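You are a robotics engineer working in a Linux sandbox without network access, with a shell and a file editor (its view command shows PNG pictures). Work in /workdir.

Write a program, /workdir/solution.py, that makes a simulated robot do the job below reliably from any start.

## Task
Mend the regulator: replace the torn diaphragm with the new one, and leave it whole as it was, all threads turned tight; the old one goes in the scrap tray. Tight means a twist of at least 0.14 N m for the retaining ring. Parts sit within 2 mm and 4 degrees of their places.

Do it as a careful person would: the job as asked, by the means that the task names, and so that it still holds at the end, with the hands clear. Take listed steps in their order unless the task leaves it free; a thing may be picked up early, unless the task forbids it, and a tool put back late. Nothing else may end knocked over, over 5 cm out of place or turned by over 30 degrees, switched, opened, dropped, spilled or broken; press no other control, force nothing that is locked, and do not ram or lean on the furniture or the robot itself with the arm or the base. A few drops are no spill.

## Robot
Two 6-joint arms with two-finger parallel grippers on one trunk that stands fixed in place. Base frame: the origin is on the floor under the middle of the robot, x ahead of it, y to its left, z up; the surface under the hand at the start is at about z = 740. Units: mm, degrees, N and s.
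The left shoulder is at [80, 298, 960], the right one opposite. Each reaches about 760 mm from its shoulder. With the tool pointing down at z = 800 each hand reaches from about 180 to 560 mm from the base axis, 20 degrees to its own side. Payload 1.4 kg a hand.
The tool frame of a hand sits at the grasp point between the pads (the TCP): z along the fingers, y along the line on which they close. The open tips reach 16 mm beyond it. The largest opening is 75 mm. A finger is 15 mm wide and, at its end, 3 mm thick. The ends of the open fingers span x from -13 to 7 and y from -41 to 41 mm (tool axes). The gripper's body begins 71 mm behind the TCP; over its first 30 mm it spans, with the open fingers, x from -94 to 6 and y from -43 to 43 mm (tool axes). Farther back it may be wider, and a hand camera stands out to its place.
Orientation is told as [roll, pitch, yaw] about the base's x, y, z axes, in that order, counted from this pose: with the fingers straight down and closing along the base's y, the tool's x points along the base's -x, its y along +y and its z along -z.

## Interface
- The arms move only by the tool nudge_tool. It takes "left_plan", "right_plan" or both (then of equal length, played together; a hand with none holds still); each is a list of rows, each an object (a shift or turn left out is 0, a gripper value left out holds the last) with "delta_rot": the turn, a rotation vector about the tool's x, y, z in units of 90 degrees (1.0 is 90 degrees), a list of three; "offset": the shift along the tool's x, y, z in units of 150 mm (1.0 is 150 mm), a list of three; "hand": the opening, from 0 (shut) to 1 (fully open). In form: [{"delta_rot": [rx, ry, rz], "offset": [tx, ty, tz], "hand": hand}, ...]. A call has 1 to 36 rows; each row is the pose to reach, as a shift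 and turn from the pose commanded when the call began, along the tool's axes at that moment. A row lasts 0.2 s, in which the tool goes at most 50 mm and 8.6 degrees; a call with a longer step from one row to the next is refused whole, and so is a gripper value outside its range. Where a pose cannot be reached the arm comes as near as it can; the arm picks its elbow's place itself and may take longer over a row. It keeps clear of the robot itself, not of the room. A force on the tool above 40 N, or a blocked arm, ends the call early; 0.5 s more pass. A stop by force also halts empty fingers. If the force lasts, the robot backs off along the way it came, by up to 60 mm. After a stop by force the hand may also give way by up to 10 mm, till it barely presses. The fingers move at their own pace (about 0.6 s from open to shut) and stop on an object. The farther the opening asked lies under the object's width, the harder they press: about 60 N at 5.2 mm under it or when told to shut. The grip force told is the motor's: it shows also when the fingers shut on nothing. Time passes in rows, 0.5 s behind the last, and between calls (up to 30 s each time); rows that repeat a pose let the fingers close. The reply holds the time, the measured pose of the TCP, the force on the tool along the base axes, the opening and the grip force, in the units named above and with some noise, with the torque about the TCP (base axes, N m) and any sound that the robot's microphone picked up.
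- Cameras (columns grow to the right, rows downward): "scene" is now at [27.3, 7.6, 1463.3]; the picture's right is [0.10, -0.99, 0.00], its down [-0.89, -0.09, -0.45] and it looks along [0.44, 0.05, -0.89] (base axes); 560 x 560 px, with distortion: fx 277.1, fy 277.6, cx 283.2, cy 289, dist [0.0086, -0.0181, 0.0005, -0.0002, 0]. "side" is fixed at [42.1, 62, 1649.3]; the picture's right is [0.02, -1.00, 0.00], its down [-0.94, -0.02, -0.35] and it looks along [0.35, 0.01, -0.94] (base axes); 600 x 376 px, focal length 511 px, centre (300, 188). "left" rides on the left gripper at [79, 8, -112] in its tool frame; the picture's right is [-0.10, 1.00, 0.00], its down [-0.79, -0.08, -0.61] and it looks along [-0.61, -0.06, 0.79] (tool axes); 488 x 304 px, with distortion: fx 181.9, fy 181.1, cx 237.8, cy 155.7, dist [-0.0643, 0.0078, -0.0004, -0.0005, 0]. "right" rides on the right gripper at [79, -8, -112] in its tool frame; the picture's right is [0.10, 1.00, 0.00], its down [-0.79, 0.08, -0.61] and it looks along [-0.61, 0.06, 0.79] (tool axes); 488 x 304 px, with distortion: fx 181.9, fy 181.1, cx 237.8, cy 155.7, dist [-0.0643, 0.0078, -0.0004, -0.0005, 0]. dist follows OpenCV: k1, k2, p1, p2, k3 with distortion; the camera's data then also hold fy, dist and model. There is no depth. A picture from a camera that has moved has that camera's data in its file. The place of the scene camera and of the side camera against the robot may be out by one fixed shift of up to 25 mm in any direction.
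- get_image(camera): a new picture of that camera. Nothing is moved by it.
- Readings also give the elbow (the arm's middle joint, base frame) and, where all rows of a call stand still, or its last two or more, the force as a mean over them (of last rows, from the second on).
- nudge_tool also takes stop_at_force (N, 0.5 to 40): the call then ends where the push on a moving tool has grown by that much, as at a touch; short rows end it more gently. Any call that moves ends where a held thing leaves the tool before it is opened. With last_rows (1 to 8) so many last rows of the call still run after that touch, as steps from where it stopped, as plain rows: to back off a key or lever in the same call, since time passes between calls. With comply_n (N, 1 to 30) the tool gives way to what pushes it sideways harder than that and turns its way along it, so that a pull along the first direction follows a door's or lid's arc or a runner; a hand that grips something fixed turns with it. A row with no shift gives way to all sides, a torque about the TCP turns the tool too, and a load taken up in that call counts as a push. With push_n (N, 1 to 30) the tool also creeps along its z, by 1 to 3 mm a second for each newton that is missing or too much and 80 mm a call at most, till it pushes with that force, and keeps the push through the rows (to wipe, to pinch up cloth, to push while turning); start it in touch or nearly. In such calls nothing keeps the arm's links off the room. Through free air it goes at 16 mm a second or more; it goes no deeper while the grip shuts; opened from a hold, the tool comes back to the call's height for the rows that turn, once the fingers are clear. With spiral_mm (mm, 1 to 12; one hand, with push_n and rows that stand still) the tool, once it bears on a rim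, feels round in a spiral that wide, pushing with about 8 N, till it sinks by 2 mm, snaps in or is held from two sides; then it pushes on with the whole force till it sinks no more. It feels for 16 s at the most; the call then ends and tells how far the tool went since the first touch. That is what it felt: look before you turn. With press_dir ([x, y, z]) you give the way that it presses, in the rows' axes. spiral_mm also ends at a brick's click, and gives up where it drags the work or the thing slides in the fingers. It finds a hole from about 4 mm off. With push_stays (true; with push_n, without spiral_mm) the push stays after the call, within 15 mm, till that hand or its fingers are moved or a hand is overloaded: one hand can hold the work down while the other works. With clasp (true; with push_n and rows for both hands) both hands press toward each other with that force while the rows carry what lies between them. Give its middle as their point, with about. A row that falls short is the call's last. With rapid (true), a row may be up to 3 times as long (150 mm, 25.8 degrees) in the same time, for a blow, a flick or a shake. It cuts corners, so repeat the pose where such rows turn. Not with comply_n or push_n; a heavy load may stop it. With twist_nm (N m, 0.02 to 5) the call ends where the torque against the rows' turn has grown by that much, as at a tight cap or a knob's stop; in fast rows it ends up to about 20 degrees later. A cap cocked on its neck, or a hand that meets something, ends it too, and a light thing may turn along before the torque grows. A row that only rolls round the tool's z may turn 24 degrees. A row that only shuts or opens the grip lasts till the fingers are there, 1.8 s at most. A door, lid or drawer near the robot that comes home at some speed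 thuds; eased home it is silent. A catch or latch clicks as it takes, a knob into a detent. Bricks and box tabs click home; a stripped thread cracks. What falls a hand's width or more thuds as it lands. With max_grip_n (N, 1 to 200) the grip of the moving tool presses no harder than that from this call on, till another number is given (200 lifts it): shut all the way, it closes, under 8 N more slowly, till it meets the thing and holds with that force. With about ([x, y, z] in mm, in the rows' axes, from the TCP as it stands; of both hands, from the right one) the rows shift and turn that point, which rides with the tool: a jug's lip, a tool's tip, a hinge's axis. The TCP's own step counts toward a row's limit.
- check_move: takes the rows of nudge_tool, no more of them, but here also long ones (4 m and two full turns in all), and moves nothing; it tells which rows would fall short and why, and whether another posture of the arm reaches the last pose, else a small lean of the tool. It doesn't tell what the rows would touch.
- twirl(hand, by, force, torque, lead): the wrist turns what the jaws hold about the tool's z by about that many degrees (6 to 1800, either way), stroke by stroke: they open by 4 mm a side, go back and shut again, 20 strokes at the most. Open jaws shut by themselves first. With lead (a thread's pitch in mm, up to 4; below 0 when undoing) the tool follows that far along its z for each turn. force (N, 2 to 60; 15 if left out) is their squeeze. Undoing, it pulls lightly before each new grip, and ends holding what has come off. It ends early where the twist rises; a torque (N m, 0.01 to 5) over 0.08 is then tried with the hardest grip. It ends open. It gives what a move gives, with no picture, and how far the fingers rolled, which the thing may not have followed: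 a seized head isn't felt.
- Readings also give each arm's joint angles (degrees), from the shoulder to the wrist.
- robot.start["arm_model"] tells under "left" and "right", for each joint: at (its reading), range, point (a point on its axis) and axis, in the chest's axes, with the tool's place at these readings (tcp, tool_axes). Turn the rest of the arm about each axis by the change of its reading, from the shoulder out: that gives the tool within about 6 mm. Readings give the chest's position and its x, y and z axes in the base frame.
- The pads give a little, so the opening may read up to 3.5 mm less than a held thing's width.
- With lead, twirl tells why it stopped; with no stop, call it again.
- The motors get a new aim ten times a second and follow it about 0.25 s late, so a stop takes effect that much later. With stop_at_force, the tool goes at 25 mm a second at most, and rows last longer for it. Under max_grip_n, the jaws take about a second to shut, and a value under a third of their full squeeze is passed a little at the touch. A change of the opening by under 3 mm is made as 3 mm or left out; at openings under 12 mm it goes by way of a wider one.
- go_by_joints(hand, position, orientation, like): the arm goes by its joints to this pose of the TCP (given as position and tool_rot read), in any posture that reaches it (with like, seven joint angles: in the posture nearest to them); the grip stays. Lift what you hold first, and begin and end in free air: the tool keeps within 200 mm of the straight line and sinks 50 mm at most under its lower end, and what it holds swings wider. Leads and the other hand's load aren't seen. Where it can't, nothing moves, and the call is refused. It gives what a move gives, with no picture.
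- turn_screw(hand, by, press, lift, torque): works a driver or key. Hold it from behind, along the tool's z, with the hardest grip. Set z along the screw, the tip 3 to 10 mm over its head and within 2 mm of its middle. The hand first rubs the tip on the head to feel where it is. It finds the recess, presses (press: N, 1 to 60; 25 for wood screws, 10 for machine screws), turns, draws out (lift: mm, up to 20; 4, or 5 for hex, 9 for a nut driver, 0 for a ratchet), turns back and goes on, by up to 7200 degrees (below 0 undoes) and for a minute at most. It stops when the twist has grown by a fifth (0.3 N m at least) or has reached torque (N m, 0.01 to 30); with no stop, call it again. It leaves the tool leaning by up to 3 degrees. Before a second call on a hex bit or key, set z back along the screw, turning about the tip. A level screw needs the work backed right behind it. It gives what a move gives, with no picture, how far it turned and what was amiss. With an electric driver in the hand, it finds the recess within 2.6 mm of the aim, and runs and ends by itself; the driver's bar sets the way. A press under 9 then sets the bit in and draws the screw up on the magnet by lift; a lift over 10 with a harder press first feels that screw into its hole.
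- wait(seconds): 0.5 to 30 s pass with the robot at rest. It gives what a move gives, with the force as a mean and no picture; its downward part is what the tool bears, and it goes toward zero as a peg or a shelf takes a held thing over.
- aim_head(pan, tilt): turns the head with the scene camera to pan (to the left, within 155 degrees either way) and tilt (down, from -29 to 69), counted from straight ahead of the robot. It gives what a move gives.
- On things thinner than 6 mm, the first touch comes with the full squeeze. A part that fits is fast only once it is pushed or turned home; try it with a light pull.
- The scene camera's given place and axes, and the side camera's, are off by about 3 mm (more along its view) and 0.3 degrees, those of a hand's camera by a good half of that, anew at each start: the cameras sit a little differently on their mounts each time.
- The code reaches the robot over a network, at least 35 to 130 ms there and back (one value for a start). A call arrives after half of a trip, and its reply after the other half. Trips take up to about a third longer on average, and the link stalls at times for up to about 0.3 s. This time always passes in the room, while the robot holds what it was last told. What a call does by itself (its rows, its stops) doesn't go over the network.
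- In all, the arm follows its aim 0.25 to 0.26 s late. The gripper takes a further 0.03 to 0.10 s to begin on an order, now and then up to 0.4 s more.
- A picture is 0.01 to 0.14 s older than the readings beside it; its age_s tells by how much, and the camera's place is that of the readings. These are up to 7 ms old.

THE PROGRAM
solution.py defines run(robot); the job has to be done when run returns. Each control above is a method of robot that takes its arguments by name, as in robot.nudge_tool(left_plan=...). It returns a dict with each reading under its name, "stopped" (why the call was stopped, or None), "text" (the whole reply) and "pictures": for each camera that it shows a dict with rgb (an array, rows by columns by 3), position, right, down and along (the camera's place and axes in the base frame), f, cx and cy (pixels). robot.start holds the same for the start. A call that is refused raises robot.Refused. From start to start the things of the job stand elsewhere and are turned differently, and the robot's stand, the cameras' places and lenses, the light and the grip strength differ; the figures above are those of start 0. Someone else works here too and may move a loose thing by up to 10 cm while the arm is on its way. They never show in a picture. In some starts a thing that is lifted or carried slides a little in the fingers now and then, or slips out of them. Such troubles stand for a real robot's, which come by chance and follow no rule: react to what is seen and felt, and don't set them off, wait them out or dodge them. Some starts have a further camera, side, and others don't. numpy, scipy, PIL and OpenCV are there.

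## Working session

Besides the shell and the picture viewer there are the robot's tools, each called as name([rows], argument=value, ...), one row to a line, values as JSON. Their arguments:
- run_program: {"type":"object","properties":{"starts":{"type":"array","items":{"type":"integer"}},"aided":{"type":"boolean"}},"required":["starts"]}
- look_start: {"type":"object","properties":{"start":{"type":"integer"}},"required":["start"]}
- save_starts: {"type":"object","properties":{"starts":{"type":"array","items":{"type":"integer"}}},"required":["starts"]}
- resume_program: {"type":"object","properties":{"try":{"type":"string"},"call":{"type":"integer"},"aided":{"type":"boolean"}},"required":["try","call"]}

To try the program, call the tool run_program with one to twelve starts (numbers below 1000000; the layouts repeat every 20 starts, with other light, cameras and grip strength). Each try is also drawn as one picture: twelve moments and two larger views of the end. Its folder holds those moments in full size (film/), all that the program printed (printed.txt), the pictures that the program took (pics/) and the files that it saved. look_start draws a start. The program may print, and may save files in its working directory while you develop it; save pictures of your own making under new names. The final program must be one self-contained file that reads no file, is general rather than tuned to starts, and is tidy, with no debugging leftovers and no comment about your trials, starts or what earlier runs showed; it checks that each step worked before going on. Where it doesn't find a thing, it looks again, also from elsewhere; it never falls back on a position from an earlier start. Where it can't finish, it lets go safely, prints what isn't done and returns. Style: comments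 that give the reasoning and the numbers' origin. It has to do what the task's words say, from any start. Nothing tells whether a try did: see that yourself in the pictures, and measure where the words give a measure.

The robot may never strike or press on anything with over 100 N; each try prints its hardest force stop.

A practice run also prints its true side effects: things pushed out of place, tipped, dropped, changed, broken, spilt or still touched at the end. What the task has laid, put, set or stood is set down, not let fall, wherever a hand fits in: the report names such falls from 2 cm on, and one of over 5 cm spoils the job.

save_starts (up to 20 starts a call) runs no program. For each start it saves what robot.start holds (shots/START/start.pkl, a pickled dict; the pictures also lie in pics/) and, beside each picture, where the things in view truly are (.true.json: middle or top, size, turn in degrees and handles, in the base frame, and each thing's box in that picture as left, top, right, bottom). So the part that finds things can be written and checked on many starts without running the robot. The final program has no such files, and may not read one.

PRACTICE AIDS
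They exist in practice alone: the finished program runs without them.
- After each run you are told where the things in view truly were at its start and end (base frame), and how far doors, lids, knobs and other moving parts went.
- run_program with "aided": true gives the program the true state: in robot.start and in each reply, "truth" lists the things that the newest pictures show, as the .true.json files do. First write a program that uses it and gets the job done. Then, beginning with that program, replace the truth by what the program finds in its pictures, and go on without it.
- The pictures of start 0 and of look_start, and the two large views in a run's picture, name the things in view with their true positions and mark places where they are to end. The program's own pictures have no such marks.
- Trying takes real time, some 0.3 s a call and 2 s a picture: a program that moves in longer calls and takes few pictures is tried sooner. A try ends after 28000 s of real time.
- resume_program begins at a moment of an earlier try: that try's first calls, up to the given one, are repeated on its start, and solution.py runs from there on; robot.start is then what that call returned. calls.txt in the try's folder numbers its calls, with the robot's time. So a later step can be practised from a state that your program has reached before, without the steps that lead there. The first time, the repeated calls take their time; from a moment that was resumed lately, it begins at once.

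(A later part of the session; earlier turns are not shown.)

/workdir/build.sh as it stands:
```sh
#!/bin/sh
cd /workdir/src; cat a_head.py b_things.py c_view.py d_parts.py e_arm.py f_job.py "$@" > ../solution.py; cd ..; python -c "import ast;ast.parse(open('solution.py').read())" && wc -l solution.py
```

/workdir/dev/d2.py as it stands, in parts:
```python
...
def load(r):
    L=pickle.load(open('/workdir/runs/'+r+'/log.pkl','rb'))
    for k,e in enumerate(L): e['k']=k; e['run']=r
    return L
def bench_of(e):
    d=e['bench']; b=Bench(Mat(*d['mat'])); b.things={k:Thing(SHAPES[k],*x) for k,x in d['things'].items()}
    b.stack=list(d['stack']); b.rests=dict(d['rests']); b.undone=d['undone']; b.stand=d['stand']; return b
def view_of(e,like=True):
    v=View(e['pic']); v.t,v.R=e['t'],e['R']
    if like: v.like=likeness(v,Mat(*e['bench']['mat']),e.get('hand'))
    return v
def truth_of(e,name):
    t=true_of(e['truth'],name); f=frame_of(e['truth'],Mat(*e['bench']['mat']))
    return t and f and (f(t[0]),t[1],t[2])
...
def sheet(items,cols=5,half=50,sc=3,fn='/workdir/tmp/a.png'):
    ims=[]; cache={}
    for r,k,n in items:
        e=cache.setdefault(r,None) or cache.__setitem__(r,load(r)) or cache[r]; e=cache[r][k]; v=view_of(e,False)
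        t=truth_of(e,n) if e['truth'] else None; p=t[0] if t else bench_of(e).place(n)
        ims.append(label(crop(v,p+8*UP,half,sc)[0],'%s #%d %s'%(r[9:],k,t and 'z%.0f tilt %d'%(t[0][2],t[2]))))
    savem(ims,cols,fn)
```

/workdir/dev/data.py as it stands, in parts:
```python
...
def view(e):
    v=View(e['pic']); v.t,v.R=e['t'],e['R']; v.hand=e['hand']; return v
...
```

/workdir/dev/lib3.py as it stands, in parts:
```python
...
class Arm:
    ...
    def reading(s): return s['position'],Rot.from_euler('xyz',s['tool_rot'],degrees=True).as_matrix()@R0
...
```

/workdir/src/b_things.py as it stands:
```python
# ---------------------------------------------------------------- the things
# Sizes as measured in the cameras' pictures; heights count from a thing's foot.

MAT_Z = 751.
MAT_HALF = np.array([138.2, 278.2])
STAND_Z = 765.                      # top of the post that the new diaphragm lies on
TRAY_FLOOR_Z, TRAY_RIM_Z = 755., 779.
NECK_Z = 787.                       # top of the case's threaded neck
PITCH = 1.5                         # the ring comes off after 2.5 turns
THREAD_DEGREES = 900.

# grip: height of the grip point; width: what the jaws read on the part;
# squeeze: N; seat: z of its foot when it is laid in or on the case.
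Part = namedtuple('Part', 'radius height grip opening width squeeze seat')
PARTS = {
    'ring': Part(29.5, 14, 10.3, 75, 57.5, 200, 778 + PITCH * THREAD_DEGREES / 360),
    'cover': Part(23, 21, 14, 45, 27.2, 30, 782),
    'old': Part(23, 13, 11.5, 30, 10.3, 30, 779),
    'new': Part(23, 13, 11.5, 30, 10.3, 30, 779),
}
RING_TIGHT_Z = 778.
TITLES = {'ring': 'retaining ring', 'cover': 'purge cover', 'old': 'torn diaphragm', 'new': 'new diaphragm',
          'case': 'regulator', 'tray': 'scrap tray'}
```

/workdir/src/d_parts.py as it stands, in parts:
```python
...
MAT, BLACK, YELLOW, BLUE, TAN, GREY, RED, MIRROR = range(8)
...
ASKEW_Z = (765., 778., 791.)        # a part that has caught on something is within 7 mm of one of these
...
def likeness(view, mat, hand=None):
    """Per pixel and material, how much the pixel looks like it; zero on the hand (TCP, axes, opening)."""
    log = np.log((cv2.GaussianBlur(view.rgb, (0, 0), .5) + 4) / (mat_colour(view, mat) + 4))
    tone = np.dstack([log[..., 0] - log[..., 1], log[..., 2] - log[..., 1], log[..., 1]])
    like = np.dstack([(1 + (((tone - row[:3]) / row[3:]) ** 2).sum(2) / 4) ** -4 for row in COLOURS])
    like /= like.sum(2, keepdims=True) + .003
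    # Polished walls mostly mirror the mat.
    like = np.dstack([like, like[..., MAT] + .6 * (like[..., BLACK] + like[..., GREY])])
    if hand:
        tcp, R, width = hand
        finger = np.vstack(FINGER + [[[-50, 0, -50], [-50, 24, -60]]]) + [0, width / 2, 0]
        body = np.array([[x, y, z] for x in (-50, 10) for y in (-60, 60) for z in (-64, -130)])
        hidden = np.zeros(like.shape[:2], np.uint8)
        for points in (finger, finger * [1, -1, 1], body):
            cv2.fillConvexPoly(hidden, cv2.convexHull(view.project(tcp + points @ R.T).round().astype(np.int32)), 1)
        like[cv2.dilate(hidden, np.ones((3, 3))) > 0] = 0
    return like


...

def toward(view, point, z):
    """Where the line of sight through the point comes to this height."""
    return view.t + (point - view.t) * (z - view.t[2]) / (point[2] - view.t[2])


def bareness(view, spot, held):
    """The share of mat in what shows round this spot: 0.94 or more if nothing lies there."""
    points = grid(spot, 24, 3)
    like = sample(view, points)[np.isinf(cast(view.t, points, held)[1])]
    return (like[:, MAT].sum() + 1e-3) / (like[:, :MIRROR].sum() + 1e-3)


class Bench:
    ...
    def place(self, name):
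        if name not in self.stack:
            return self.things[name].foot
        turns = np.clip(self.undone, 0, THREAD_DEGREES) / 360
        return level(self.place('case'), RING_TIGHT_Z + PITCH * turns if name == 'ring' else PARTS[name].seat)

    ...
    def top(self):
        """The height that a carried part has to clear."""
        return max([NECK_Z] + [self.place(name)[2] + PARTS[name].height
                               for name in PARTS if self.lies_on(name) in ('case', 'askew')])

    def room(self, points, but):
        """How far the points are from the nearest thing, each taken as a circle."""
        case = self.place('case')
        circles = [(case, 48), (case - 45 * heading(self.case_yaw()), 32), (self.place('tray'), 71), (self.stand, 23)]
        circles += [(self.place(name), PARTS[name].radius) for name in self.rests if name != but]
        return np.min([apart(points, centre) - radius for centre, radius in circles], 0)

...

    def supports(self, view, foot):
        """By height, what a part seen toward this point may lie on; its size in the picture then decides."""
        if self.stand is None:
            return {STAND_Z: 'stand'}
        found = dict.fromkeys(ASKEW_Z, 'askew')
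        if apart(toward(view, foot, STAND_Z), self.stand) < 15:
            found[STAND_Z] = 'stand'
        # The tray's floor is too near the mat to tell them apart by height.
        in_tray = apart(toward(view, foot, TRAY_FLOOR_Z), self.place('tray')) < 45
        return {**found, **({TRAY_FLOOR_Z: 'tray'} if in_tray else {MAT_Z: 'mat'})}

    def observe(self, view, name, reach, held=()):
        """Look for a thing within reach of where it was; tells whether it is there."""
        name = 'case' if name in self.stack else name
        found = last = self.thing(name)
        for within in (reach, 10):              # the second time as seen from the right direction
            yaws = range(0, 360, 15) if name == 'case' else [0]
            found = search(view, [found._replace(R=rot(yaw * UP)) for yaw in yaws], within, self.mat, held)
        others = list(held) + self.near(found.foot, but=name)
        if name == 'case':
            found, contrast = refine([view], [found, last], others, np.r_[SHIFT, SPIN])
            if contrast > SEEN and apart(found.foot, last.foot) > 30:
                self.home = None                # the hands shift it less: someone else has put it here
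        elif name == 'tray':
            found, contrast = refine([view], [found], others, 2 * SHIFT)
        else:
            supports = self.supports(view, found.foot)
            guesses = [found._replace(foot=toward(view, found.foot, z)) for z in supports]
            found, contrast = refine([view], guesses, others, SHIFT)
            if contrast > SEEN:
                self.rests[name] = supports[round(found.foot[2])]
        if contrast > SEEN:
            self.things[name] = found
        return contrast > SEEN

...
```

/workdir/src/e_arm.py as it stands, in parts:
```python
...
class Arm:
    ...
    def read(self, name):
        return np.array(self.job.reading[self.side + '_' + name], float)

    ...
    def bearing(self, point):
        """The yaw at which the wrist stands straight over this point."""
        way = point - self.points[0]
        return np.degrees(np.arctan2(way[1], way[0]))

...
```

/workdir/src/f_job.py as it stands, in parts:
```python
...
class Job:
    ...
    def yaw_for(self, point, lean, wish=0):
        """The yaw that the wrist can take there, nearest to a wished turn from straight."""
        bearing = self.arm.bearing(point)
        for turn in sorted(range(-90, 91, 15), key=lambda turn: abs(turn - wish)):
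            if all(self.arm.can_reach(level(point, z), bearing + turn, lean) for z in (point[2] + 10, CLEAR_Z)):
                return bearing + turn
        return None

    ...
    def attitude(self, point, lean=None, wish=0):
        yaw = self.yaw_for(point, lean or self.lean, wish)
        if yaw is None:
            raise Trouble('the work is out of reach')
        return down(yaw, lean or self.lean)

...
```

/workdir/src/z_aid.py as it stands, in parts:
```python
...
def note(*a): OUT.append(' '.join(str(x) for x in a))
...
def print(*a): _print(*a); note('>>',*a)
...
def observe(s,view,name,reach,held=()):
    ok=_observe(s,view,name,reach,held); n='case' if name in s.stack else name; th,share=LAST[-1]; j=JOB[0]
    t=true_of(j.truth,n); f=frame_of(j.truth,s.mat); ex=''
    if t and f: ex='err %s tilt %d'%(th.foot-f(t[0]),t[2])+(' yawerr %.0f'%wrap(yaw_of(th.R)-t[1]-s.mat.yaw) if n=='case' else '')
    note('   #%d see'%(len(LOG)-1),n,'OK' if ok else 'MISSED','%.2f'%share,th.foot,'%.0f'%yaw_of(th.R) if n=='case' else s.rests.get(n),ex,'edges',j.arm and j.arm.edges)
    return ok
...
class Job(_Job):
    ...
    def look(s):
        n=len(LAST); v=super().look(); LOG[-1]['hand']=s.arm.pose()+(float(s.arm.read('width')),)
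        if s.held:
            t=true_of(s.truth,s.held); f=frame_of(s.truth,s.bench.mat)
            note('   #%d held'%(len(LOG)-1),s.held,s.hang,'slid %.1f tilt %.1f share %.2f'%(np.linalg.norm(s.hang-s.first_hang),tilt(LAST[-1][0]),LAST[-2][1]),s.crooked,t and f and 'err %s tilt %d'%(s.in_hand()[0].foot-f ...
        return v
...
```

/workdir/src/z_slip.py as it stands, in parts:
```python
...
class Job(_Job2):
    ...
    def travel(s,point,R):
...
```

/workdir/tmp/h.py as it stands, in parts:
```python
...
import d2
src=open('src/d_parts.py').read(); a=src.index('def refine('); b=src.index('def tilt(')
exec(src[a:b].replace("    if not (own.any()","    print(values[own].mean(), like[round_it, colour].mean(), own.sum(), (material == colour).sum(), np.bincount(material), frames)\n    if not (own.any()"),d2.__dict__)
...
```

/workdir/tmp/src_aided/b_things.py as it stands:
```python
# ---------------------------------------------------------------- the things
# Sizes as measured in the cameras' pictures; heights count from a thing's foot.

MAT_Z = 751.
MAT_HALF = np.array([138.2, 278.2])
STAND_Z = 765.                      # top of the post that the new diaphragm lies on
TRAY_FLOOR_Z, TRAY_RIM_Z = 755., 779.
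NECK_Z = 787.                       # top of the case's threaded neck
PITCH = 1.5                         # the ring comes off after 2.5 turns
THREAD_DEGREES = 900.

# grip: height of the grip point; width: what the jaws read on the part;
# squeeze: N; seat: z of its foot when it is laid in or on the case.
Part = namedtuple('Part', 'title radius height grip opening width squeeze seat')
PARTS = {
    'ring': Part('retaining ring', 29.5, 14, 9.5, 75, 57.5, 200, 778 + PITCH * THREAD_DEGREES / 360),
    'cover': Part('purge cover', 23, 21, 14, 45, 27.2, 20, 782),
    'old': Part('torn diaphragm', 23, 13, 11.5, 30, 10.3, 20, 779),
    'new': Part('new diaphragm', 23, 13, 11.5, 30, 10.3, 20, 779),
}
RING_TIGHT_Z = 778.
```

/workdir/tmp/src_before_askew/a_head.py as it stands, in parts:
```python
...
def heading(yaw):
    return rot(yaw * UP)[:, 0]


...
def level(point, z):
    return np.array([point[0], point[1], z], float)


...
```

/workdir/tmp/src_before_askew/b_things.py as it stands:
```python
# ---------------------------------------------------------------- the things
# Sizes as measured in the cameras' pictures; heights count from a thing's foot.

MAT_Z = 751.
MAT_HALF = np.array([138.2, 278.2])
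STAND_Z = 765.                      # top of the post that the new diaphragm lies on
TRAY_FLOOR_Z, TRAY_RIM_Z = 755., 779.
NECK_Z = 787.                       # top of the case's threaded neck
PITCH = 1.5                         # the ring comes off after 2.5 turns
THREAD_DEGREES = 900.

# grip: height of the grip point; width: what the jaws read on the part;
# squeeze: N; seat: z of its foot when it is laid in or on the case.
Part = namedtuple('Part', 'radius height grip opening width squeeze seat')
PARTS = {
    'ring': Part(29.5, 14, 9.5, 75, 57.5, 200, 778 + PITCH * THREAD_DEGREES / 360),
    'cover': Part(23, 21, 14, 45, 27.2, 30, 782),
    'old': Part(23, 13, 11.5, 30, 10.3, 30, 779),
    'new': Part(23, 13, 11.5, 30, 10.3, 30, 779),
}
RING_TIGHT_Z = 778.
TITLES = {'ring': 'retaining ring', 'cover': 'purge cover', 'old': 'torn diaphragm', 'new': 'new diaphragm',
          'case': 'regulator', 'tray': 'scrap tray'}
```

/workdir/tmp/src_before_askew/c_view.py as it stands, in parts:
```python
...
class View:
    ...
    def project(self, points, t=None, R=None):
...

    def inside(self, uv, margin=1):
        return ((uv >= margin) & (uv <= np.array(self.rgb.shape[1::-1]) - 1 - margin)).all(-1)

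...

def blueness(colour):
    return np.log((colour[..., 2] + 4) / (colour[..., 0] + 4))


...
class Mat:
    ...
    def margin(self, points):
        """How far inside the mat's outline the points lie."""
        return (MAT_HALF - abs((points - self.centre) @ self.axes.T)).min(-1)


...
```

run_program(starts=[80,81,82,83,84,85], aided=true)

```text
start 80: the program ran to its end; ended at 479 s after 452 calls; force stops 0; side effects: none; picture: runs/035_start80/film.png
truly, at the start (base frame, mm): new diaphragm middle [325.0, 205.0, 771.0], turned 90.0 degrees; purge cover middle [380.0, 70.0, 792.0], turned -90.0 degrees; retaining ring middle [380.0, 70.0, 785.0], turned -90.0 degrees; scrap top [410.0, -125.0, 755.0], turned -90.0 degrees; regulator case middle [363.0, 68.0, 769.0], turned -90.0 degrees; scrap tray middle [410.0, -125.0, 765.0], turned -90.0 degrees; regulator job board middle [355.0, 70.0, 752.0], turned -90.0 degrees; regulator leaflet middle [645.0, 73.0, 873.0], turned -94.0 degrees; blue hose middle [502.0, -355.0, 744.0]
truly, at the end (base frame, mm): new diaphragm middle [387.0, 103.0, 785.0], turned 117.0 degrees; purge cover middle [387.0, 103.0, 792.0], turned -143.0 degrees; retaining ring middle [465.0, 153.0, 758.0], turned 92.0 degrees; torn diaphragm middle [410.0, -130.0, 761.0], turned -108.0 degrees; scrap top [410.0, -125.0, 755.0], turned -90.0 degrees; blue hose middle [502.0, -355.0, 744.0]; red hose middle [502.0, -473.0, 744.0]; scrap tray middle [410.0, -125.0, 765.0], turned -90.0 degrees; regulator case middle [373.0, 92.0, 769.0], turned -58.0 degrees; regulator job board middle [355.0, 70.0, 752.0], turned -90.0 degrees; blue hose plug middle [607.0, -387.0, 747.0], turned -90.0 degrees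; blue hose plug middle [607.0, -323.0, 747.0], turned -90.0 degrees; red hose plug middle [607.0, -441.0, 747.0], turned -90.0 degrees; red hose plug middle [607.0, -505.0, 747.0], turned -90.0 degrees; green hose plug middle [607.0, -559.0, 747.0], turned -90.0 degrees
Trouble: DROP ring 0.32 [25 28 28] tilt 53.
Trouble: DROP cover 0.46 [-23 -45  22] tilt 40.
Trouble: DROP old 0.07 [  3 -13  44] tilt 0.
Trouble: DROP new 0.19 [-38 109  14] tilt 22.
Trouble: the new diaphragm has shifted in the fingers.
Trouble: DROP cover 0.45 [-35 -73  10] tilt 0.
Trouble: the retaining ring is nowhere to be seen.
Trouble: the fingers get no proper hold of the retaining ring.
Trouble: the retaining ring is nowhere to be seen.
Trouble: the fingers get no proper hold of the retaining ring.
Trouble: the retaining ring is nowhere to be seen.
Trouble: the fingers get no proper hold of the retaining ring.
Trouble: the retaining ring is nowhere to be seen.
Not done: screw the retaining ring on tight; set the regulator straight; take the hands away.

start 81: the program ran to its end; ended at 463 s after 448 calls; force stops 0; side effects: none; picture: runs/035_start81/film.png
truly, at the start (base frame, mm): new diaphragm middle [375.0, 155.0, 771.0], turned 90.0 degrees; purge cover middle [430.0, 20.0, 792.0], turned -90.0 degrees; retaining ring middle [430.0, 20.0, 785.0], turned -90.0 degrees; scrap top [460.0, -175.0, 755.0], turned -90.0 degrees; scrap tray middle [460.0, -175.0, 765.0], turned -90.0 degrees; regulator case middle [413.0, 18.0, 769.0], turned -90.0 degrees; regulator job board middle [405.0, 20.0, 752.0], turned -90.0 degrees; regulator leaflet middle [690.0, -54.0, 873.0], turned -87.0 degrees; blue hose middle [552.0, -405.0, 744.0]
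truly, at the end (base frame, mm): new diaphragm middle [424.0, 23.0, 785.0], turned 85.0 degrees; purge cover middle [425.0, 23.0, 792.0], turned -62.0 degrees; retaining ring middle [458.0, 132.0, 758.0], turned 45.0 degrees; torn diaphragm middle [464.0, -178.0, 761.0], turned -145.0 degrees; scrap top [460.0, -175.0, 755.0], turned -90.0 degrees; scrap tray middle [460.0, -175.0, 765.0], turned -90.0 degrees; blue hose middle [552.0, -405.0, 744.0]; red hose middle [552.0, -523.0, 744.0]; regulator case middle [409.0, 16.0, 769.0], turned -71.0 degrees; blue hose plug middle [658.0, -373.0, 747.0], turned -90.0 degrees; regulator job board middle [405.0, 20.0, 752.0], turned -90.0 degrees; blue hose plug middle [658.0, -437.0, 747.0], turned -90.0 degrees; red hose plug middle [658.0, -491.0, 747.0], turned -90.0 degrees
Trouble: DROP ring 0.94 [ 32 102   7] tilt 0.
Trouble: DROP cover 0.99 [-100   64   10] tilt 0.
Trouble: DROP old 0.11 [  5 -19  42] tilt 0.
Trouble: DROP new 0.51 [-24  67   6] tilt 0.
Trouble: DROP cover 0.46 [-56  34  10] tilt 0.
Trouble: DROP ring 0.69 [57 62  7] tilt 180.
Trouble: the retaining ring has shifted in the fingers.
Trouble: the retaining ring has shifted in the fingers.
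Trouble: the retaining ring has shifted in the fingers.
Trouble: the retaining ring has shifted in the fingers.
Trouble: the retaining ring has shifted in the fingers.
Trouble: the retaining ring has shifted in the fingers.
Trouble: DROP ring 1.00 [ 34 109   7] tilt 180.
Not done: screw the retaining ring on tight; set the regulator straight; take the hands away.

start 82: the program ran to its end; ended at 501 s after 456 calls; force stops 0; side effects: none; picture: runs/035_start82/film.png
truly, at the start (base frame, mm): new diaphragm middle [275.0, 205.0, 771.0], turned 90.0 degrees; purge cover middle [330.0, 70.0, 792.0], turned -90.0 degrees; retaining ring middle [330.0, 70.0, 785.0], turned -90.0 degrees; scrap top [360.0, -125.0, 755.0], turned -90.0 degrees; scrap tray middle [360.0, -125.0, 765.0], turned -90.0 degrees; regulator case middle [313.0, 68.0, 769.0], turned -90.0 degrees; regulator job board middle [305.0, 70.0, 752.0], turned -90.0 degrees; regulator leaflet middle [606.0, 87.0, 873.0], turned -96.0 degrees; blue hose middle [452.0, -355.0, 744.0]; blue hose plug middle [557.0, -323.0, 747.0], turned -90.0 degrees; blue hose plug middle [557.0, -387.0, 747.0], turned -90.0 degrees
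truly, at the end (base frame, mm): new diaphragm middle [330.0, 68.0, 785.0], turned 73.0 degrees; purge cover middle [330.0, 68.0, 792.0], turned -148.0 degrees; retaining ring middle [330.0, 68.0, 785.0], turned 28.0 degrees; torn diaphragm middle [362.0, -132.0, 761.0], turned 177.0 degrees; scrap top [360.0, -125.0, 755.0], turned -90.0 degrees; blue hose middle [452.0, -355.0, 744.0]; red hose middle [452.0, -473.0, 744.0]; scrap tray middle [360.0, -125.0, 765.0], turned -90.0 degrees; blue hose plug middle [557.0, -387.0, 747.0], turned -90.0 degrees; blue hose plug middle [557.0, -323.0, 747.0], turned -90.0 degrees; red hose plug middle [557.0, -441.0, 747.0], turned -90.0 degrees; regulator case middle [313.0, 66.0, 769.0], turned -91.0 degrees; regulator job board middle [305.0, 70.0, 752.0], turned -90.0 degrees; red hose plug middle [557.0, -505.0, 747.0], turned -90.0 degrees; green hose plug middle [557.0, -559.0, 747.0], turned -90.0 degrees; regulator leaflet middle [606.0, 87.0, 873.0], turned -96.0 degrees
Trouble: DROP ring 0.83 [25 86  7] tilt 0.
Trouble: DROP cover 0.94 [ 33 165  10] tilt 0.
Trouble: DROP old 0.27 [ 13 -57  19] tilt 37.
Trouble: DROP new 0.37 [-31  85   6] tilt 0.
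Trouble: DROP cover 0.51 [16 85 24] tilt 0.
Trouble: DROP ring 0.05 [24 82  7] tilt 0.
The regulator is mended and tight, and the torn diaphragm lies in the scrap tray.

start 83: the program ran to its end; ended at 283 s after 250 calls; force stops 0; side effects: none; picture: runs/035_start83/film.png
truly, at the start (base frame, mm): new diaphragm middle [375.0, 155.0, 771.0], turned 90.0 degrees; purge cover middle [430.0, 20.0, 792.0], turned -90.0 degrees; retaining ring middle [430.0, 20.0, 785.0], turned -90.0 degrees; scrap top [460.0, -175.0, 755.0], turned -90.0 degrees; regulator case middle [413.0, 18.0, 769.0], turned -90.0 degrees; regulator job board middle [405.0, 20.0, 752.0], turned -90.0 degrees; scrap tray middle [460.0, -175.0, 765.0], turned -90.0 degrees; regulator leaflet middle [671.0, -79.0, 873.0], turned -92.0 degrees
truly, at the end (base frame, mm): new diaphragm middle [375.0, 155.0, 771.0], turned 90.0 degrees; purge cover middle [363.0, 82.0, 761.0], turned 112.0 degrees; retaining ring middle [457.0, 120.0, 758.0], turned -177.0 degrees; torn diaphragm middle [426.0, 22.0, 785.0], turned -84.0 degrees; scrap top [460.0, -175.0, 755.0], turned -90.0 degrees; scrap tray middle [460.0, -175.0, 765.0], turned -90.0 degrees; blue hose middle [552.0, -405.0, 744.0]; red hose middle [552.0, -523.0, 744.0]; regulator case middle [409.0, 18.0, 769.0], turned -84.0 degrees; blue hose plug middle [657.0, -373.0, 747.0], turned -90.0 degrees; blue hose plug middle [657.0, -437.0, 747.0], turned -90.0 degrees; regulator job board middle [405.0, 20.0, 752.0], turned -90.0 degrees; red hose plug middle [657.0, -491.0, 747.0], turned -90.0 degrees
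Trouble: DROP ring 0.95 [31 98  7] tilt 0.
Trouble: DROP cover 0.15 [-62  58  10] tilt 180.
Trouble: the fingers get no proper hold of the purge cover.
Trouble: the fingers get no proper hold of the purge cover.
Trouble: the fingers get no proper hold of the purge cover.
Trouble: the fingers get no proper hold of the purge cover.
Trouble: the fingers get no proper hold of the purge cover.
Trouble: the fingers get no proper hold of the purge cover.
Not done: lift the purge cover out; put the torn diaphragm in the scrap tray; put the new diaphragm in; put the purge cover back; screw the retaining ring on tight; set the regulator straight; take the hands away.

start 84: the program ran to its end; ended at 266 s after 231 calls; force stops 0; side effects: none; picture: runs/035_start84/film.png
truly, at the start (base frame, mm): new diaphragm middle [425.0, 105.0, 771.0], turned 90.0 degrees; purge cover middle [480.0, -30.0, 792.0], turned -90.0 degrees; retaining ring middle [480.0, -30.0, 785.0], turned -90.0 degrees; scrap top [510.0, -225.0, 755.0], turned -90.0 degrees; scrap tray middle [510.0, -225.0, 765.0], turned -90.0 degrees; regulator case middle [463.0, -32.0, 769.0], turned -90.0 degrees; regulator job board middle [455.0, -30.0, 752.0], turned -90.0 degrees; blue hose middle [602.0, -455.0, 744.0]
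truly, at the end (base frame, mm): new diaphragm middle [425.0, 105.0, 771.0], turned 90.0 degrees; purge cover middle [402.0, 18.0, 761.0], turned -172.0 degrees; retaining ring middle [426.0, -120.0, 758.0], turned 107.0 degrees; torn diaphragm middle [473.0, -40.0, 785.0], turned -83.0 degrees; scrap top [510.0, -225.0, 755.0], turned -90.0 degrees; scrap tray middle [510.0, -225.0, 765.0], turned -90.0 degrees; blue hose middle [602.0, -455.0, 744.0]; regulator case middle [457.0, -44.0, 769.0], turned -83.0 degrees; red hose middle [602.0, -573.0, 744.0]; regulator job board middle [455.0, -30.0, 752.0], turned -90.0 degrees
Trouble: DROP ring 0.31 [-48 -80   7] tilt 180.
Trouble: DROP cover 0.18 [-62  59  10] tilt 180.
Trouble: the fingers get no proper hold of the purge cover.
Trouble: the fingers get no proper hold of the purge cover.
Trouble: the fingers get no proper hold of the purge cover.
Trouble: the fingers get no proper hold of the purge cover.
Trouble: the fingers get no proper hold of the purge cover.
Trouble: the fingers get no proper hold of the purge cover.
Not done: lift the purge cover out; put the torn diaphragm in the scrap tray; put the new diaphragm in; put the purge cover back; screw the retaining ring on tight; set the regulator straight; take the hands away.

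start 85: the program ran to its end; ended at 311 s after 272 calls; force stops 0; side effects: none; picture: runs/035_start85/film.png
truly, at the start (base frame, mm): new diaphragm middle [425.0, 155.0, 771.0], turned 90.0 degrees; purge cover middle [480.0, 20.0, 792.0], turned -90.0 degrees; retaining ring middle [480.0, 20.0, 785.0], turned -90.0 degrees; scrap top [510.0, -175.0, 755.0], turned -90.0 degrees; regulator case middle [463.0, 18.0, 769.0], turned -90.0 degrees; scrap tray middle [510.0, -175.0, 765.0], turned -90.0 degrees; regulator job board middle [455.0, 20.0, 752.0], turned -90.0 degrees
truly, at the end (base frame, mm): new diaphragm middle [424.0, 128.0, 772.0], turned -102.0 degrees; purge cover middle [481.0, 106.0, 761.0], turned -77.0 degrees; retaining ring middle [419.0, 106.0, 758.0], turned -171.0 degrees; torn diaphragm middle [514.0, -176.0, 761.0], turned -149.0 degrees; scrap top [510.0, -175.0, 755.0], turned -90.0 degrees; scrap tray middle [510.0, -175.0, 765.0], turned -90.0 degrees; blue hose middle [602.0, -405.0, 744.0]; red hose middle [602.0, -523.0, 744.0]; regulator case middle [456.0, 17.0, 769.0], turned -78.0 degrees; regulator job board middle [455.0, 20.0, 752.0], turned -90.0 degrees
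Trouble: DROP ring 0.40 [-53  84   7] tilt 180.
Trouble: DROP cover 0.45 [ 9 84 10] tilt 0.
Trouble: DROP old 0.59 [  26 -114    6] tilt 0.
Trouble: the new diaphragm is nowhere to be seen.
Trouble: the new diaphragm is nowhere to be seen.
Trouble: the new diaphragm is nowhere to be seen.
Trouble: the new diaphragm is nowhere to be seen.
Trouble: the new diaphragm is nowhere to be seen.
Trouble: the new diaphragm is nowhere to be seen.
Trouble: the new diaphragm is nowhere to be seen.
Not done: put the new diaphragm in; put the purge cover back; screw the retaining ring on tight; set the regulator straight; take the hands away.
```

```bash
cd /workdir; awk '/STEP .*screw/,0' runs/035_start80/notes.txt | cut -c1-140 | head -24; grep -n "ring" runs/035_start80/notes.txt | grep -v "grasp" | sed -n 2,14p | cut -c1-150; python - <<'E'
import sys; sys.path.insert(0,'/workdir/dev')
from d2 import *
L=load('035_start80'); ks=[e['k'] for e in L[1:] if 'screw' in e['step']]
print([t for t in L[ks[0]]['truth'] if 'ring' in t['name']])
sheet([('035_start80',k,'ring') for k in ks[:4]]+[('035_start80',k,'case') for k in ks[:4]],cols=4,half=50,sc=3)
E
```

```text
STEP 390.1 screw the retaining ring on tight
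   #74 see ring OK 0.53 [466.   77.3 791. ] askew err [-14.4 -74.   40. ] tilt 180 edges 79
   #75 see ring MISSED 0.33 [502.   69.3 791. ] askew err [ 21.6 -82.   40. ] tilt 180 edges 87
   #76 see ring MISSED 0.32 [507.5  21.3 791. ] askew err [  27.1 -130.    40. ] tilt 180 edges 101
   #77 see ring MISSED 0.38 [462.  143.6 791. ] askew err [-18.4  -7.8  40. ] tilt 180 edges 101
>> Trouble: the retaining ring is nowhere to be seen.
   #78 see ring OK 0.44 [491.5 100.3 791. ] askew err [ 11.1 -51.   40. ] tilt 180 edges 151
  SITS ring False off 73.8 tilt 0.0 true (array([78.6, 50.3,  0. ]), 180)
   #80 see ring OK 0.44 [493.5  97.3 791. ] askew err [ 13.1 -54.   40. ] tilt 180 edges 187
  SITS ring False off 90.0 tilt 0.0 true (array([78.6, 50.3,  0. ]), 180)
  TRI ring True share 0.52 [499.5 101.3 803.5] tilt 25 [4.3 0.5 9. ] true tilt 180 mid err [ 22.1 -49.7  51.8] #83
>> Trouble: the fingers get no proper hold of the retaining ring.
   #85 see ring MISSED 0.22 [505.9  38.8 791. ] askew err [  25.6 -112.6   40. ] tilt 180 edges 106
   #86 see ring MISSED 0.35 [513.7 -64.3 791. ] askew err [  33.3 -215.6   40. ] tilt 180 edges 114
   #87 see ring MISSED 0.27 [ 279.9 -225.7  791. ] askew err [-200.5 -377.1   40. ] tilt 180 edges 114
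>> Trouble: the retaining ring is nowhere to be seen.
   #88 see ring OK 0.47 [457.8 178.7 791. ] askew err [-22.6  27.3  40. ] tilt 180 edges 190
  SITS ring False off 348.9 tilt 0.0 true (array([78.6, 50.3,  0. ]), 180)
   #90 see ring OK 0.46 [457.8 179.2 791. ] askew err [-22.6  27.8  40. ] tilt 180 edges 192
  SITS ring False off 95.6 tilt 0.0 true (array([78.6, 50.3,  0. ]), 180)
  TRI ring True share 0.66 [469.8 181.7 803.5] tilt 31 [ 5.1 -0.2  8.6] true tilt 180 mid err [-7.  30.2 51.5] #93
>> Trouble: the fingers get no proper hold of the retaining ring.
   #95 see ring MISSED 0.29 [499.7 246.2 791. ] askew err [19.4 94.8 40. ] tilt 180 edges 114
   #96 see ring MISSED 0.30 [440.6 342.8 791. ] askew err [-39.8 191.4  40. ] tilt 180 edges 116
47:DROP ring 0.32 [25 28 28] tilt 53 #20
48:>> Trouble: DROP ring 0.32 [25 28 28] tilt 53.
49:   #21 see ring OK 0.63 [405.1  90.7 751. ] mat err [ -4.1 -10.   10. ] tilt 53 edges 143
141:STEP 390.1 screw the retaining ring on tight
142:   #74 see ring OK 0.53 [466.   77.3 791. ] askew err [-14.4 -74.   40. ] tilt 180 edges 79
143:   #75 see ring MISSED 0.33 [502.   69.3 791. ] askew err [ 21.6 -82.   40. ] tilt 180 edges 87
144:   #76 see ring MISSED 0.32 [507.5  21.3 791. ] askew err [  27.1 -130.    40. ] tilt 180 edges 101
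145:   #77 see ring MISSED 0.38 [462.  143.6 791. ] askew err [-18.4  -7.8  40. ] tilt 180 edges 101
146:>> Trouble: the retaining ring is nowhere to be seen.
147:   #78 see ring OK 0.44 [491.5 100.3 791. ] askew err [ 11.1 -51.   40. ] tilt 180 edges 151
148:  SITS ring False off 73.8 tilt 0.0 true (array([78.6, 50.3,  0. ]), 180)
149:   #80 see ring OK 0.44 [493.5  97.3 791. ] askew err [ 13.1 -54.   40. ] tilt 180 edges 187
150:  SITS ring False off 90.0 tilt 0.0 true (array([78.6, 50.3,  0. ]), 180)
[{'name': 'retaining ring', 'centre': [465.0, 153.0, 758.0], 'size': [59.0, 59.0, 14.0], 'yaw': 92.0, 'tilt': 180, 'foot_top_z': [751.0, 765.0]}]
```

View /workdir/tmp/a.png

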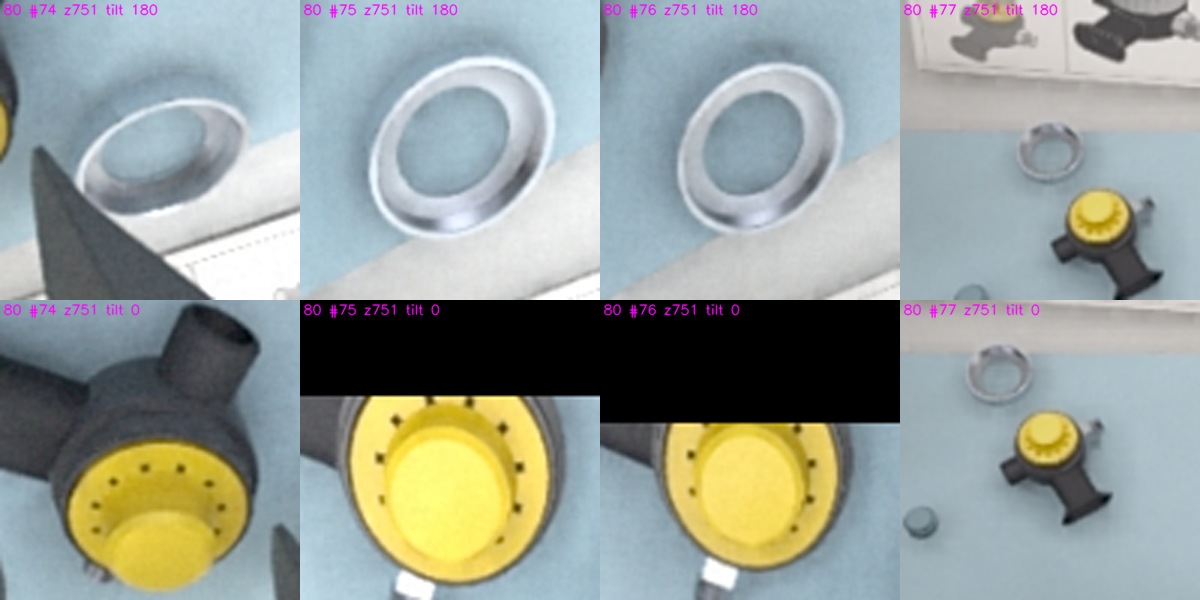

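```bash
cd /workdir; cat > tmp/moved.py <<'E'
import sys,re; sys.path.insert(0,'/workdir/dev')
from d2 import *
# believed place is off by 40..100 mm, as after a move by someone else; any hand view in which the part lies on the mat
rng=np.random.default_rng(int(sys.argv[2])); res={}
for f in sorted(glob.glob('/workdir/runs/03[0-4]*/log.pkl')):
    r=f.split('/')[-2]
    if r=='032_start74': continue
    L=load(r); name=sys.argv[1]
    es=[e for e in L[1:] if e.get('hand') and e['bench']['rests'].get(name) in('mat','stand') and not e['held']]
    for i in rng.permutation(len(es))[:9]:
        e=es[i]; t=truth_of(e,name); b=bench_of(e); true=t[0] if t else b.place(name); v=view_of(e)
        vis=bool(t) and v.inside(v.project(true),25)
        guess=true+heading(rng.uniform(0,360))*rng.uniform(40,100)
        if b.mat.margin(guess)<30: continue
        b.things[name]=b.things[name]._replace(foot=guess)
        ok=b.observe(v,name,110 if rng.random()<.6 else 200); err=np.linalg.norm(b.place(name)-true)
        key=('vis' if vis else 'out','miss' if not ok else 'good' if err<8 else 'near' if err<30 else 'FALSE',b.rests[name] if ok else '')
        res[key]=res.get(key,0)+1
        if ok and err>=30: print(r,e['k'],key,b.place(name),true,'margin %.0f'%b.mat.margin(b.place(name)))
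print(sys.argv[1],sorted(res.items()))
E
(python tmp/moved.py ring 1 | tail -12) & (python tmp/moved.py cover 1 | tail -5); wait
```

```text
032_start77 37 ('vis', 'FALSE', 'askew') [358.64 221.01 765.  ] [366.67 258.47 751.  ] margin 92
cover [(('out', 'good', 'mat'), 4), (('out', 'miss', ''), 15), (('vis', 'FALSE', 'askew'), 1), (('vis', 'good', 'mat'), 49), (('vis', 'miss', ''), 8)]
032_start68 42 ('out', 'FALSE', 'askew') [439.86 143.31 791.  ] [409.86 235.1  751.  ] margin 60
032_start68 43 ('out', 'FALSE', 'askew') [432.33 134.44 791.  ] [409.86 235.1  751.  ] margin 68
032_start71 35 ('out', 'FALSE', 'askew') [ 564.92 -111.46  791.  ] [ 419.93 -153.93  751.  ] margin 40
032_start72 33 ('vis', 'FALSE', 'askew') [299.1  213.81 791.  ] [360.46 123.9  751.  ] margin 81
032_start72 34 ('vis', 'FALSE', 'askew') [298.28 202.31 791.  ] [360.46 123.9  751.  ] margin 93
032_start76 46 ('vis', 'FALSE', 'askew') [380.51 211.33 791.  ] [375.61 125.37 751.  ] margin 68
032_start76 36 ('vis', 'FALSE', 'askew') [331.09 241.54 765.  ] [375.61 125.37 751.  ] margin 54
032_start76 44 ('vis', 'FALSE', 'askew') [408.33 184.31 791.  ] [375.61 125.37 751.  ] margin 40
032_start79 46 ('out', 'FALSE', 'askew') [437.99 162.57 778.  ] [358.38 180.6  751.  ] margin 9
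ring [(('out', 'FALSE', 'askew'), 4), (('out', 'good', 'mat'), 8), (('out', 'miss', ''), 16), (('vis', 'FALSE', 'askew'), 5), (('vis', 'good', 'mat'), 82), (('vis', 'miss', ''), 2), (('vis', 'near', 'askew'), 1)]
```

```bash
cd /workdir; python - <<'E'
def rep(a,b,n=1):
    global s
    assert s.count(a)==n,(a,s.count(a))
    s=s.replace(a,b)
p='src/d_parts.py'; s=open(p).read()
rep("def supports(self, view, foot):","def supports(self, view, name, foot):")
rep("        found = dict.fromkeys(ASKEW_Z, 'askew')\n","        found = {z: 'askew' for z in ASKEW_Z if self.room(toward(view, foot, z), but=name) < PARTS[name].radius - 5}\n")
rep("self.supports(view, found.foot)","self.supports(view, name, found.foot)")
open(p,'w').write(s)
E
(python tmp/moved.py ring 1 | tail -12) & (python tmp/moved.py ring 2 | tail -12); wait;  (python tmp/moved.py new 1 | tail -5) & (python tmp/moved.py cover 1 | tail -5); wait
```

```text
032_start68 42 ('out', 'FALSE', 'askew') [446.36 140.81 791.  ] [409.86 235.1  751.  ] margin 54
032_start68 43 ('out', 'FALSE', 'askew') [432.58 133.44 791.  ] [409.86 235.1  751.  ] margin 68
032_start72 33 ('vis', 'FALSE', 'mat') [315.67 304.62 751.  ] [360.46 123.9  751.  ] margin -9
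032_start72 34 ('vis', 'FALSE', 'mat') [314.76 299.57 751.  ] [360.46 123.9  751.  ] margin -4
032_start73 33 ('vis', 'FALSE', 'mat') [570.42 162.98 751.  ] [469.23 131.41 751.  ] margin -22
032_start76 46 ('vis', 'FALSE', 'mat') [455.77 169.   751.  ] [375.61 125.37 751.  ] margin -7
032_start76 36 ('vis', 'FALSE', 'askew') [331.09 241.54 765.  ] [375.61 125.37 751.  ] margin 54
032_start76 44 ('vis', 'FALSE', 'mat') [469.   153.91 751.  ] [375.61 125.37 751.  ] margin -20
032_start79 46 ('out', 'FALSE', 'mat') [470.71 160.7  751.  ] [358.38 180.6  751.  ] margin -24
ring [(('out', 'FALSE', 'askew'), 2), (('out', 'FALSE', 'mat'), 1), (('out', 'good', 'mat'), 8), (('out', 'miss', ''), 17), (('vis', 'FALSE', 'askew'), 1), (('vis', 'FALSE', 'mat'), 5), (('vis', 'good', 'mat'), 83), (('vis', 'miss', ''), 1)]
032_start69 28 ('out', 'FALSE', 'mat') [617.58   3.56 751.  ] [373.26 140.69 751.  ] margin -20
032_start70 28 ('out', 'FALSE', 'askew') [503.01 -74.66 778.  ] [ 327.02 -126.83  751.  ] margin -1
032_start71 34 ('out', 'FALSE', 'mat') [624.23  22.48 751.  ] [ 419.93 -153.93  751.  ] margin -20
032_start72 34 ('vis', 'FALSE', 'mat') [318.41 299.3  751.  ] [360.46 123.9  751.  ] margin -4
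032_start76 46 ('vis', 'FALSE', 'mat') [455.93 168.98 751.  ] [375.61 125.37 751.  ] margin -7
032_start76 45 ('vis', 'FALSE', 'mat') [456.38 165.45 751.  ] [375.61 125.37 751.  ] margin -8
032_start76 44 ('vis', 'FALSE', 'mat') [468.42 153.8  751.  ] [375.61 125.37 751.  ] margin -20
032_start77 37 ('vis', 'FALSE', 'askew') [296.25 185.77 791.  ] [335.39 167.57 751.  ] margin 122
032_start78 34 ('out', 'FALSE', 'askew') [546.76 -52.9  791.  ] [ 424.51 -189.68  751.  ] margin 53
032_start78 40 ('out', 'FALSE', 'askew') [508.11 -64.74 791.  ] [ 424.51 -189.68  751.  ] margin 92
032_start78 30 ('out', 'FALSE', 'mat') [617.11 -10.5  751.  ] [ 424.51 -189.68  751.  ] margin -17
ring [(('out', 'FALSE', 'askew'), 7), (('out', 'FALSE', 'mat'), 3), (('out', 'good', 'mat'), 7), (('out', 'miss', ''), 16), (('vis', 'FALSE', 'askew'), 1), (('vis', 'FALSE', 'mat'), 5), (('vis', 'good', 'mat'), 86), (('vis', 'miss', ''), 1)]
cover [(('out', 'good', 'mat'), 4), (('out', 'miss', ''), 15), (('vis', 'good', 'mat'), 50), (('vis', 'miss', ''), 8)]
031_start66 28 ('vis', 'FALSE', 'askew') [323.75  74.21 778.  ] [334.03 109.52 765.  ] margin 98
new [(('out', 'good', 'stand'), 17), (('out', 'miss', ''), 49), (('vis', 'FALSE', 'askew'), 1), (('vis', 'good', 'stand'), 110), (('vis', 'miss', ''), 1), (('vis', 'near', 'askew'), 10)]
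```

```bash
cd /workdir; python - <<'E'
def rep(a,b,n=1):
    global s
    assert s.count(a)==n,(a,s.count(a))
    s=s.replace(a,b)
p='src/d_parts.py'; s=open(p).read()
rep('''    like /= like.sum(2, keepdims=True) + .003
''','''    like /= like.sum(2, keepdims=True) + .003
    # The table is as grey as the ring, so beyond the mat that colour says little.
    like[..., GREY] *= np.where(mat.margin(toward(view, view.sights(), MAT_Z)) > 0, 1, .3)
''')
a=s.index("def toward"); b=s.index("def bareness")
s=s[:a]+s[b:]
open(p,'w').write(s)
p='src/c_view.py'; s=open(p).read()
rep('''    def inside(self''','''    def sights(self):
        """Per pixel, a point on its line of sight."""
        xy = (np.indices(self.rgb.shape[:2])[::-1].transpose(1, 2, 0) - self.c) / self.f
        xy = cv2.undistortPoints(xy.reshape(-1, 1, 2), np.eye(3), self.dist).reshape(xy.shape)
        return self.t + xy @ self.R[:, :2].T + self.R[:, 2]

    def inside(self''')
rep('''def blueness(''','''def toward(view, points, z):
    """Where the lines of sight through the points come down to this height."""
    ways = points - view.t
    return view.t + ways * (z - view.t[2]) / np.minimum(ways[..., 2:], -1e-6)


def blueness(''')
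open(p,'w').write(s)
E
python - <<'E'
import sys; sys.path.insert(0,'/workdir/dev')
from d2 import *
e=load('032_start76')[44]; v=view_of(e,False); t=time.time(); S=v.sights(); print(time.time()-t, abs(v.project(S)-np.indices(v.rgb.shape[:2])[::-1].transpose(1,2,0)).max()); t=time.time(); view_of(e); print(time.time()-t)
E
(python tmp/moved.py ring 1 | tail -12) & (python tmp/moved.py ring 2 | tail -12); wait
```

```text
0.023159503936767578 0.001960116935606493
0.07503724098205566
ring [(('out', 'good', 'mat'), 9), (('out', 'miss', ''), 19), (('vis', 'good', 'mat'), 87), (('vis', 'miss', ''), 3)]
ring [(('out', 'good', 'mat'), 8), (('out', 'miss', ''), 25), (('vis', 'good', 'mat'), 88), (('vis', 'miss', ''), 5)]
```

```bash
cd /workdir; cat > src/z_move.py <<'E'


_Job2=Job
class Job(_Job2):
    rng=None; fake=None
    def set_down(s,foot,R):
        s.rng=s.rng or np.random.default_rng(int(abs(s.reading['left_position'][0])*100))
        b=s.bench; name=s.held; rad=PARTS[name].radius
        if foot[2]==MAT_Z and name in('ring','cover') and name not in (s.fake or {}):
            best=None
            for k in range(400):
                p=foot+heading(s.rng.uniform(0,360))*s.rng.uniform(50,100); room=b.room(p,but=name)-rad; edge=b.mat.margin(p)-rad
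                if room>2 and edge>2 and s.yaw_for(p,s.lean) is not None and min(room,edge)<(8 if k<300 else 99):
                    side=lambda t: heading(s.arm.bearing(p)+t+90)*(PARTS[name].opening/2+12)
                    ts=[t for t in range(-90,91,15) if b.room(p+[side(t),-side(t)],but=name).min()>5]
                    if ts: best=p; break
            R=s.attitude(best,wish=min(ts,key=abs)); s.travel(level(best,b.top()+5)-R@s.hang,R); s.look()
            s.fake={**(s.fake or {}),name:foot}; note('MOVE',name,foot,best,'room %.0f edge %.0f'%(room,edge)); foot=best
        super().set_down(foot,R)
    def carry(s,name,goal):
        b=s.bench
        if goal=='case' and s.fake and s.fake.get(name) is not None:
            b.things[name]=b.things[name]._replace(foot=s.fake[name]); s.fake[name]=None
        if goal=='tray': b.things['tray']=b.things['tray']._replace(foot=b.place('tray')+heading(s.rng.uniform(0,360))*60)
        super().carry(name,goal)
E
./build.sh z_aid.py z_move.py
```

```text
1399 solution.py
```

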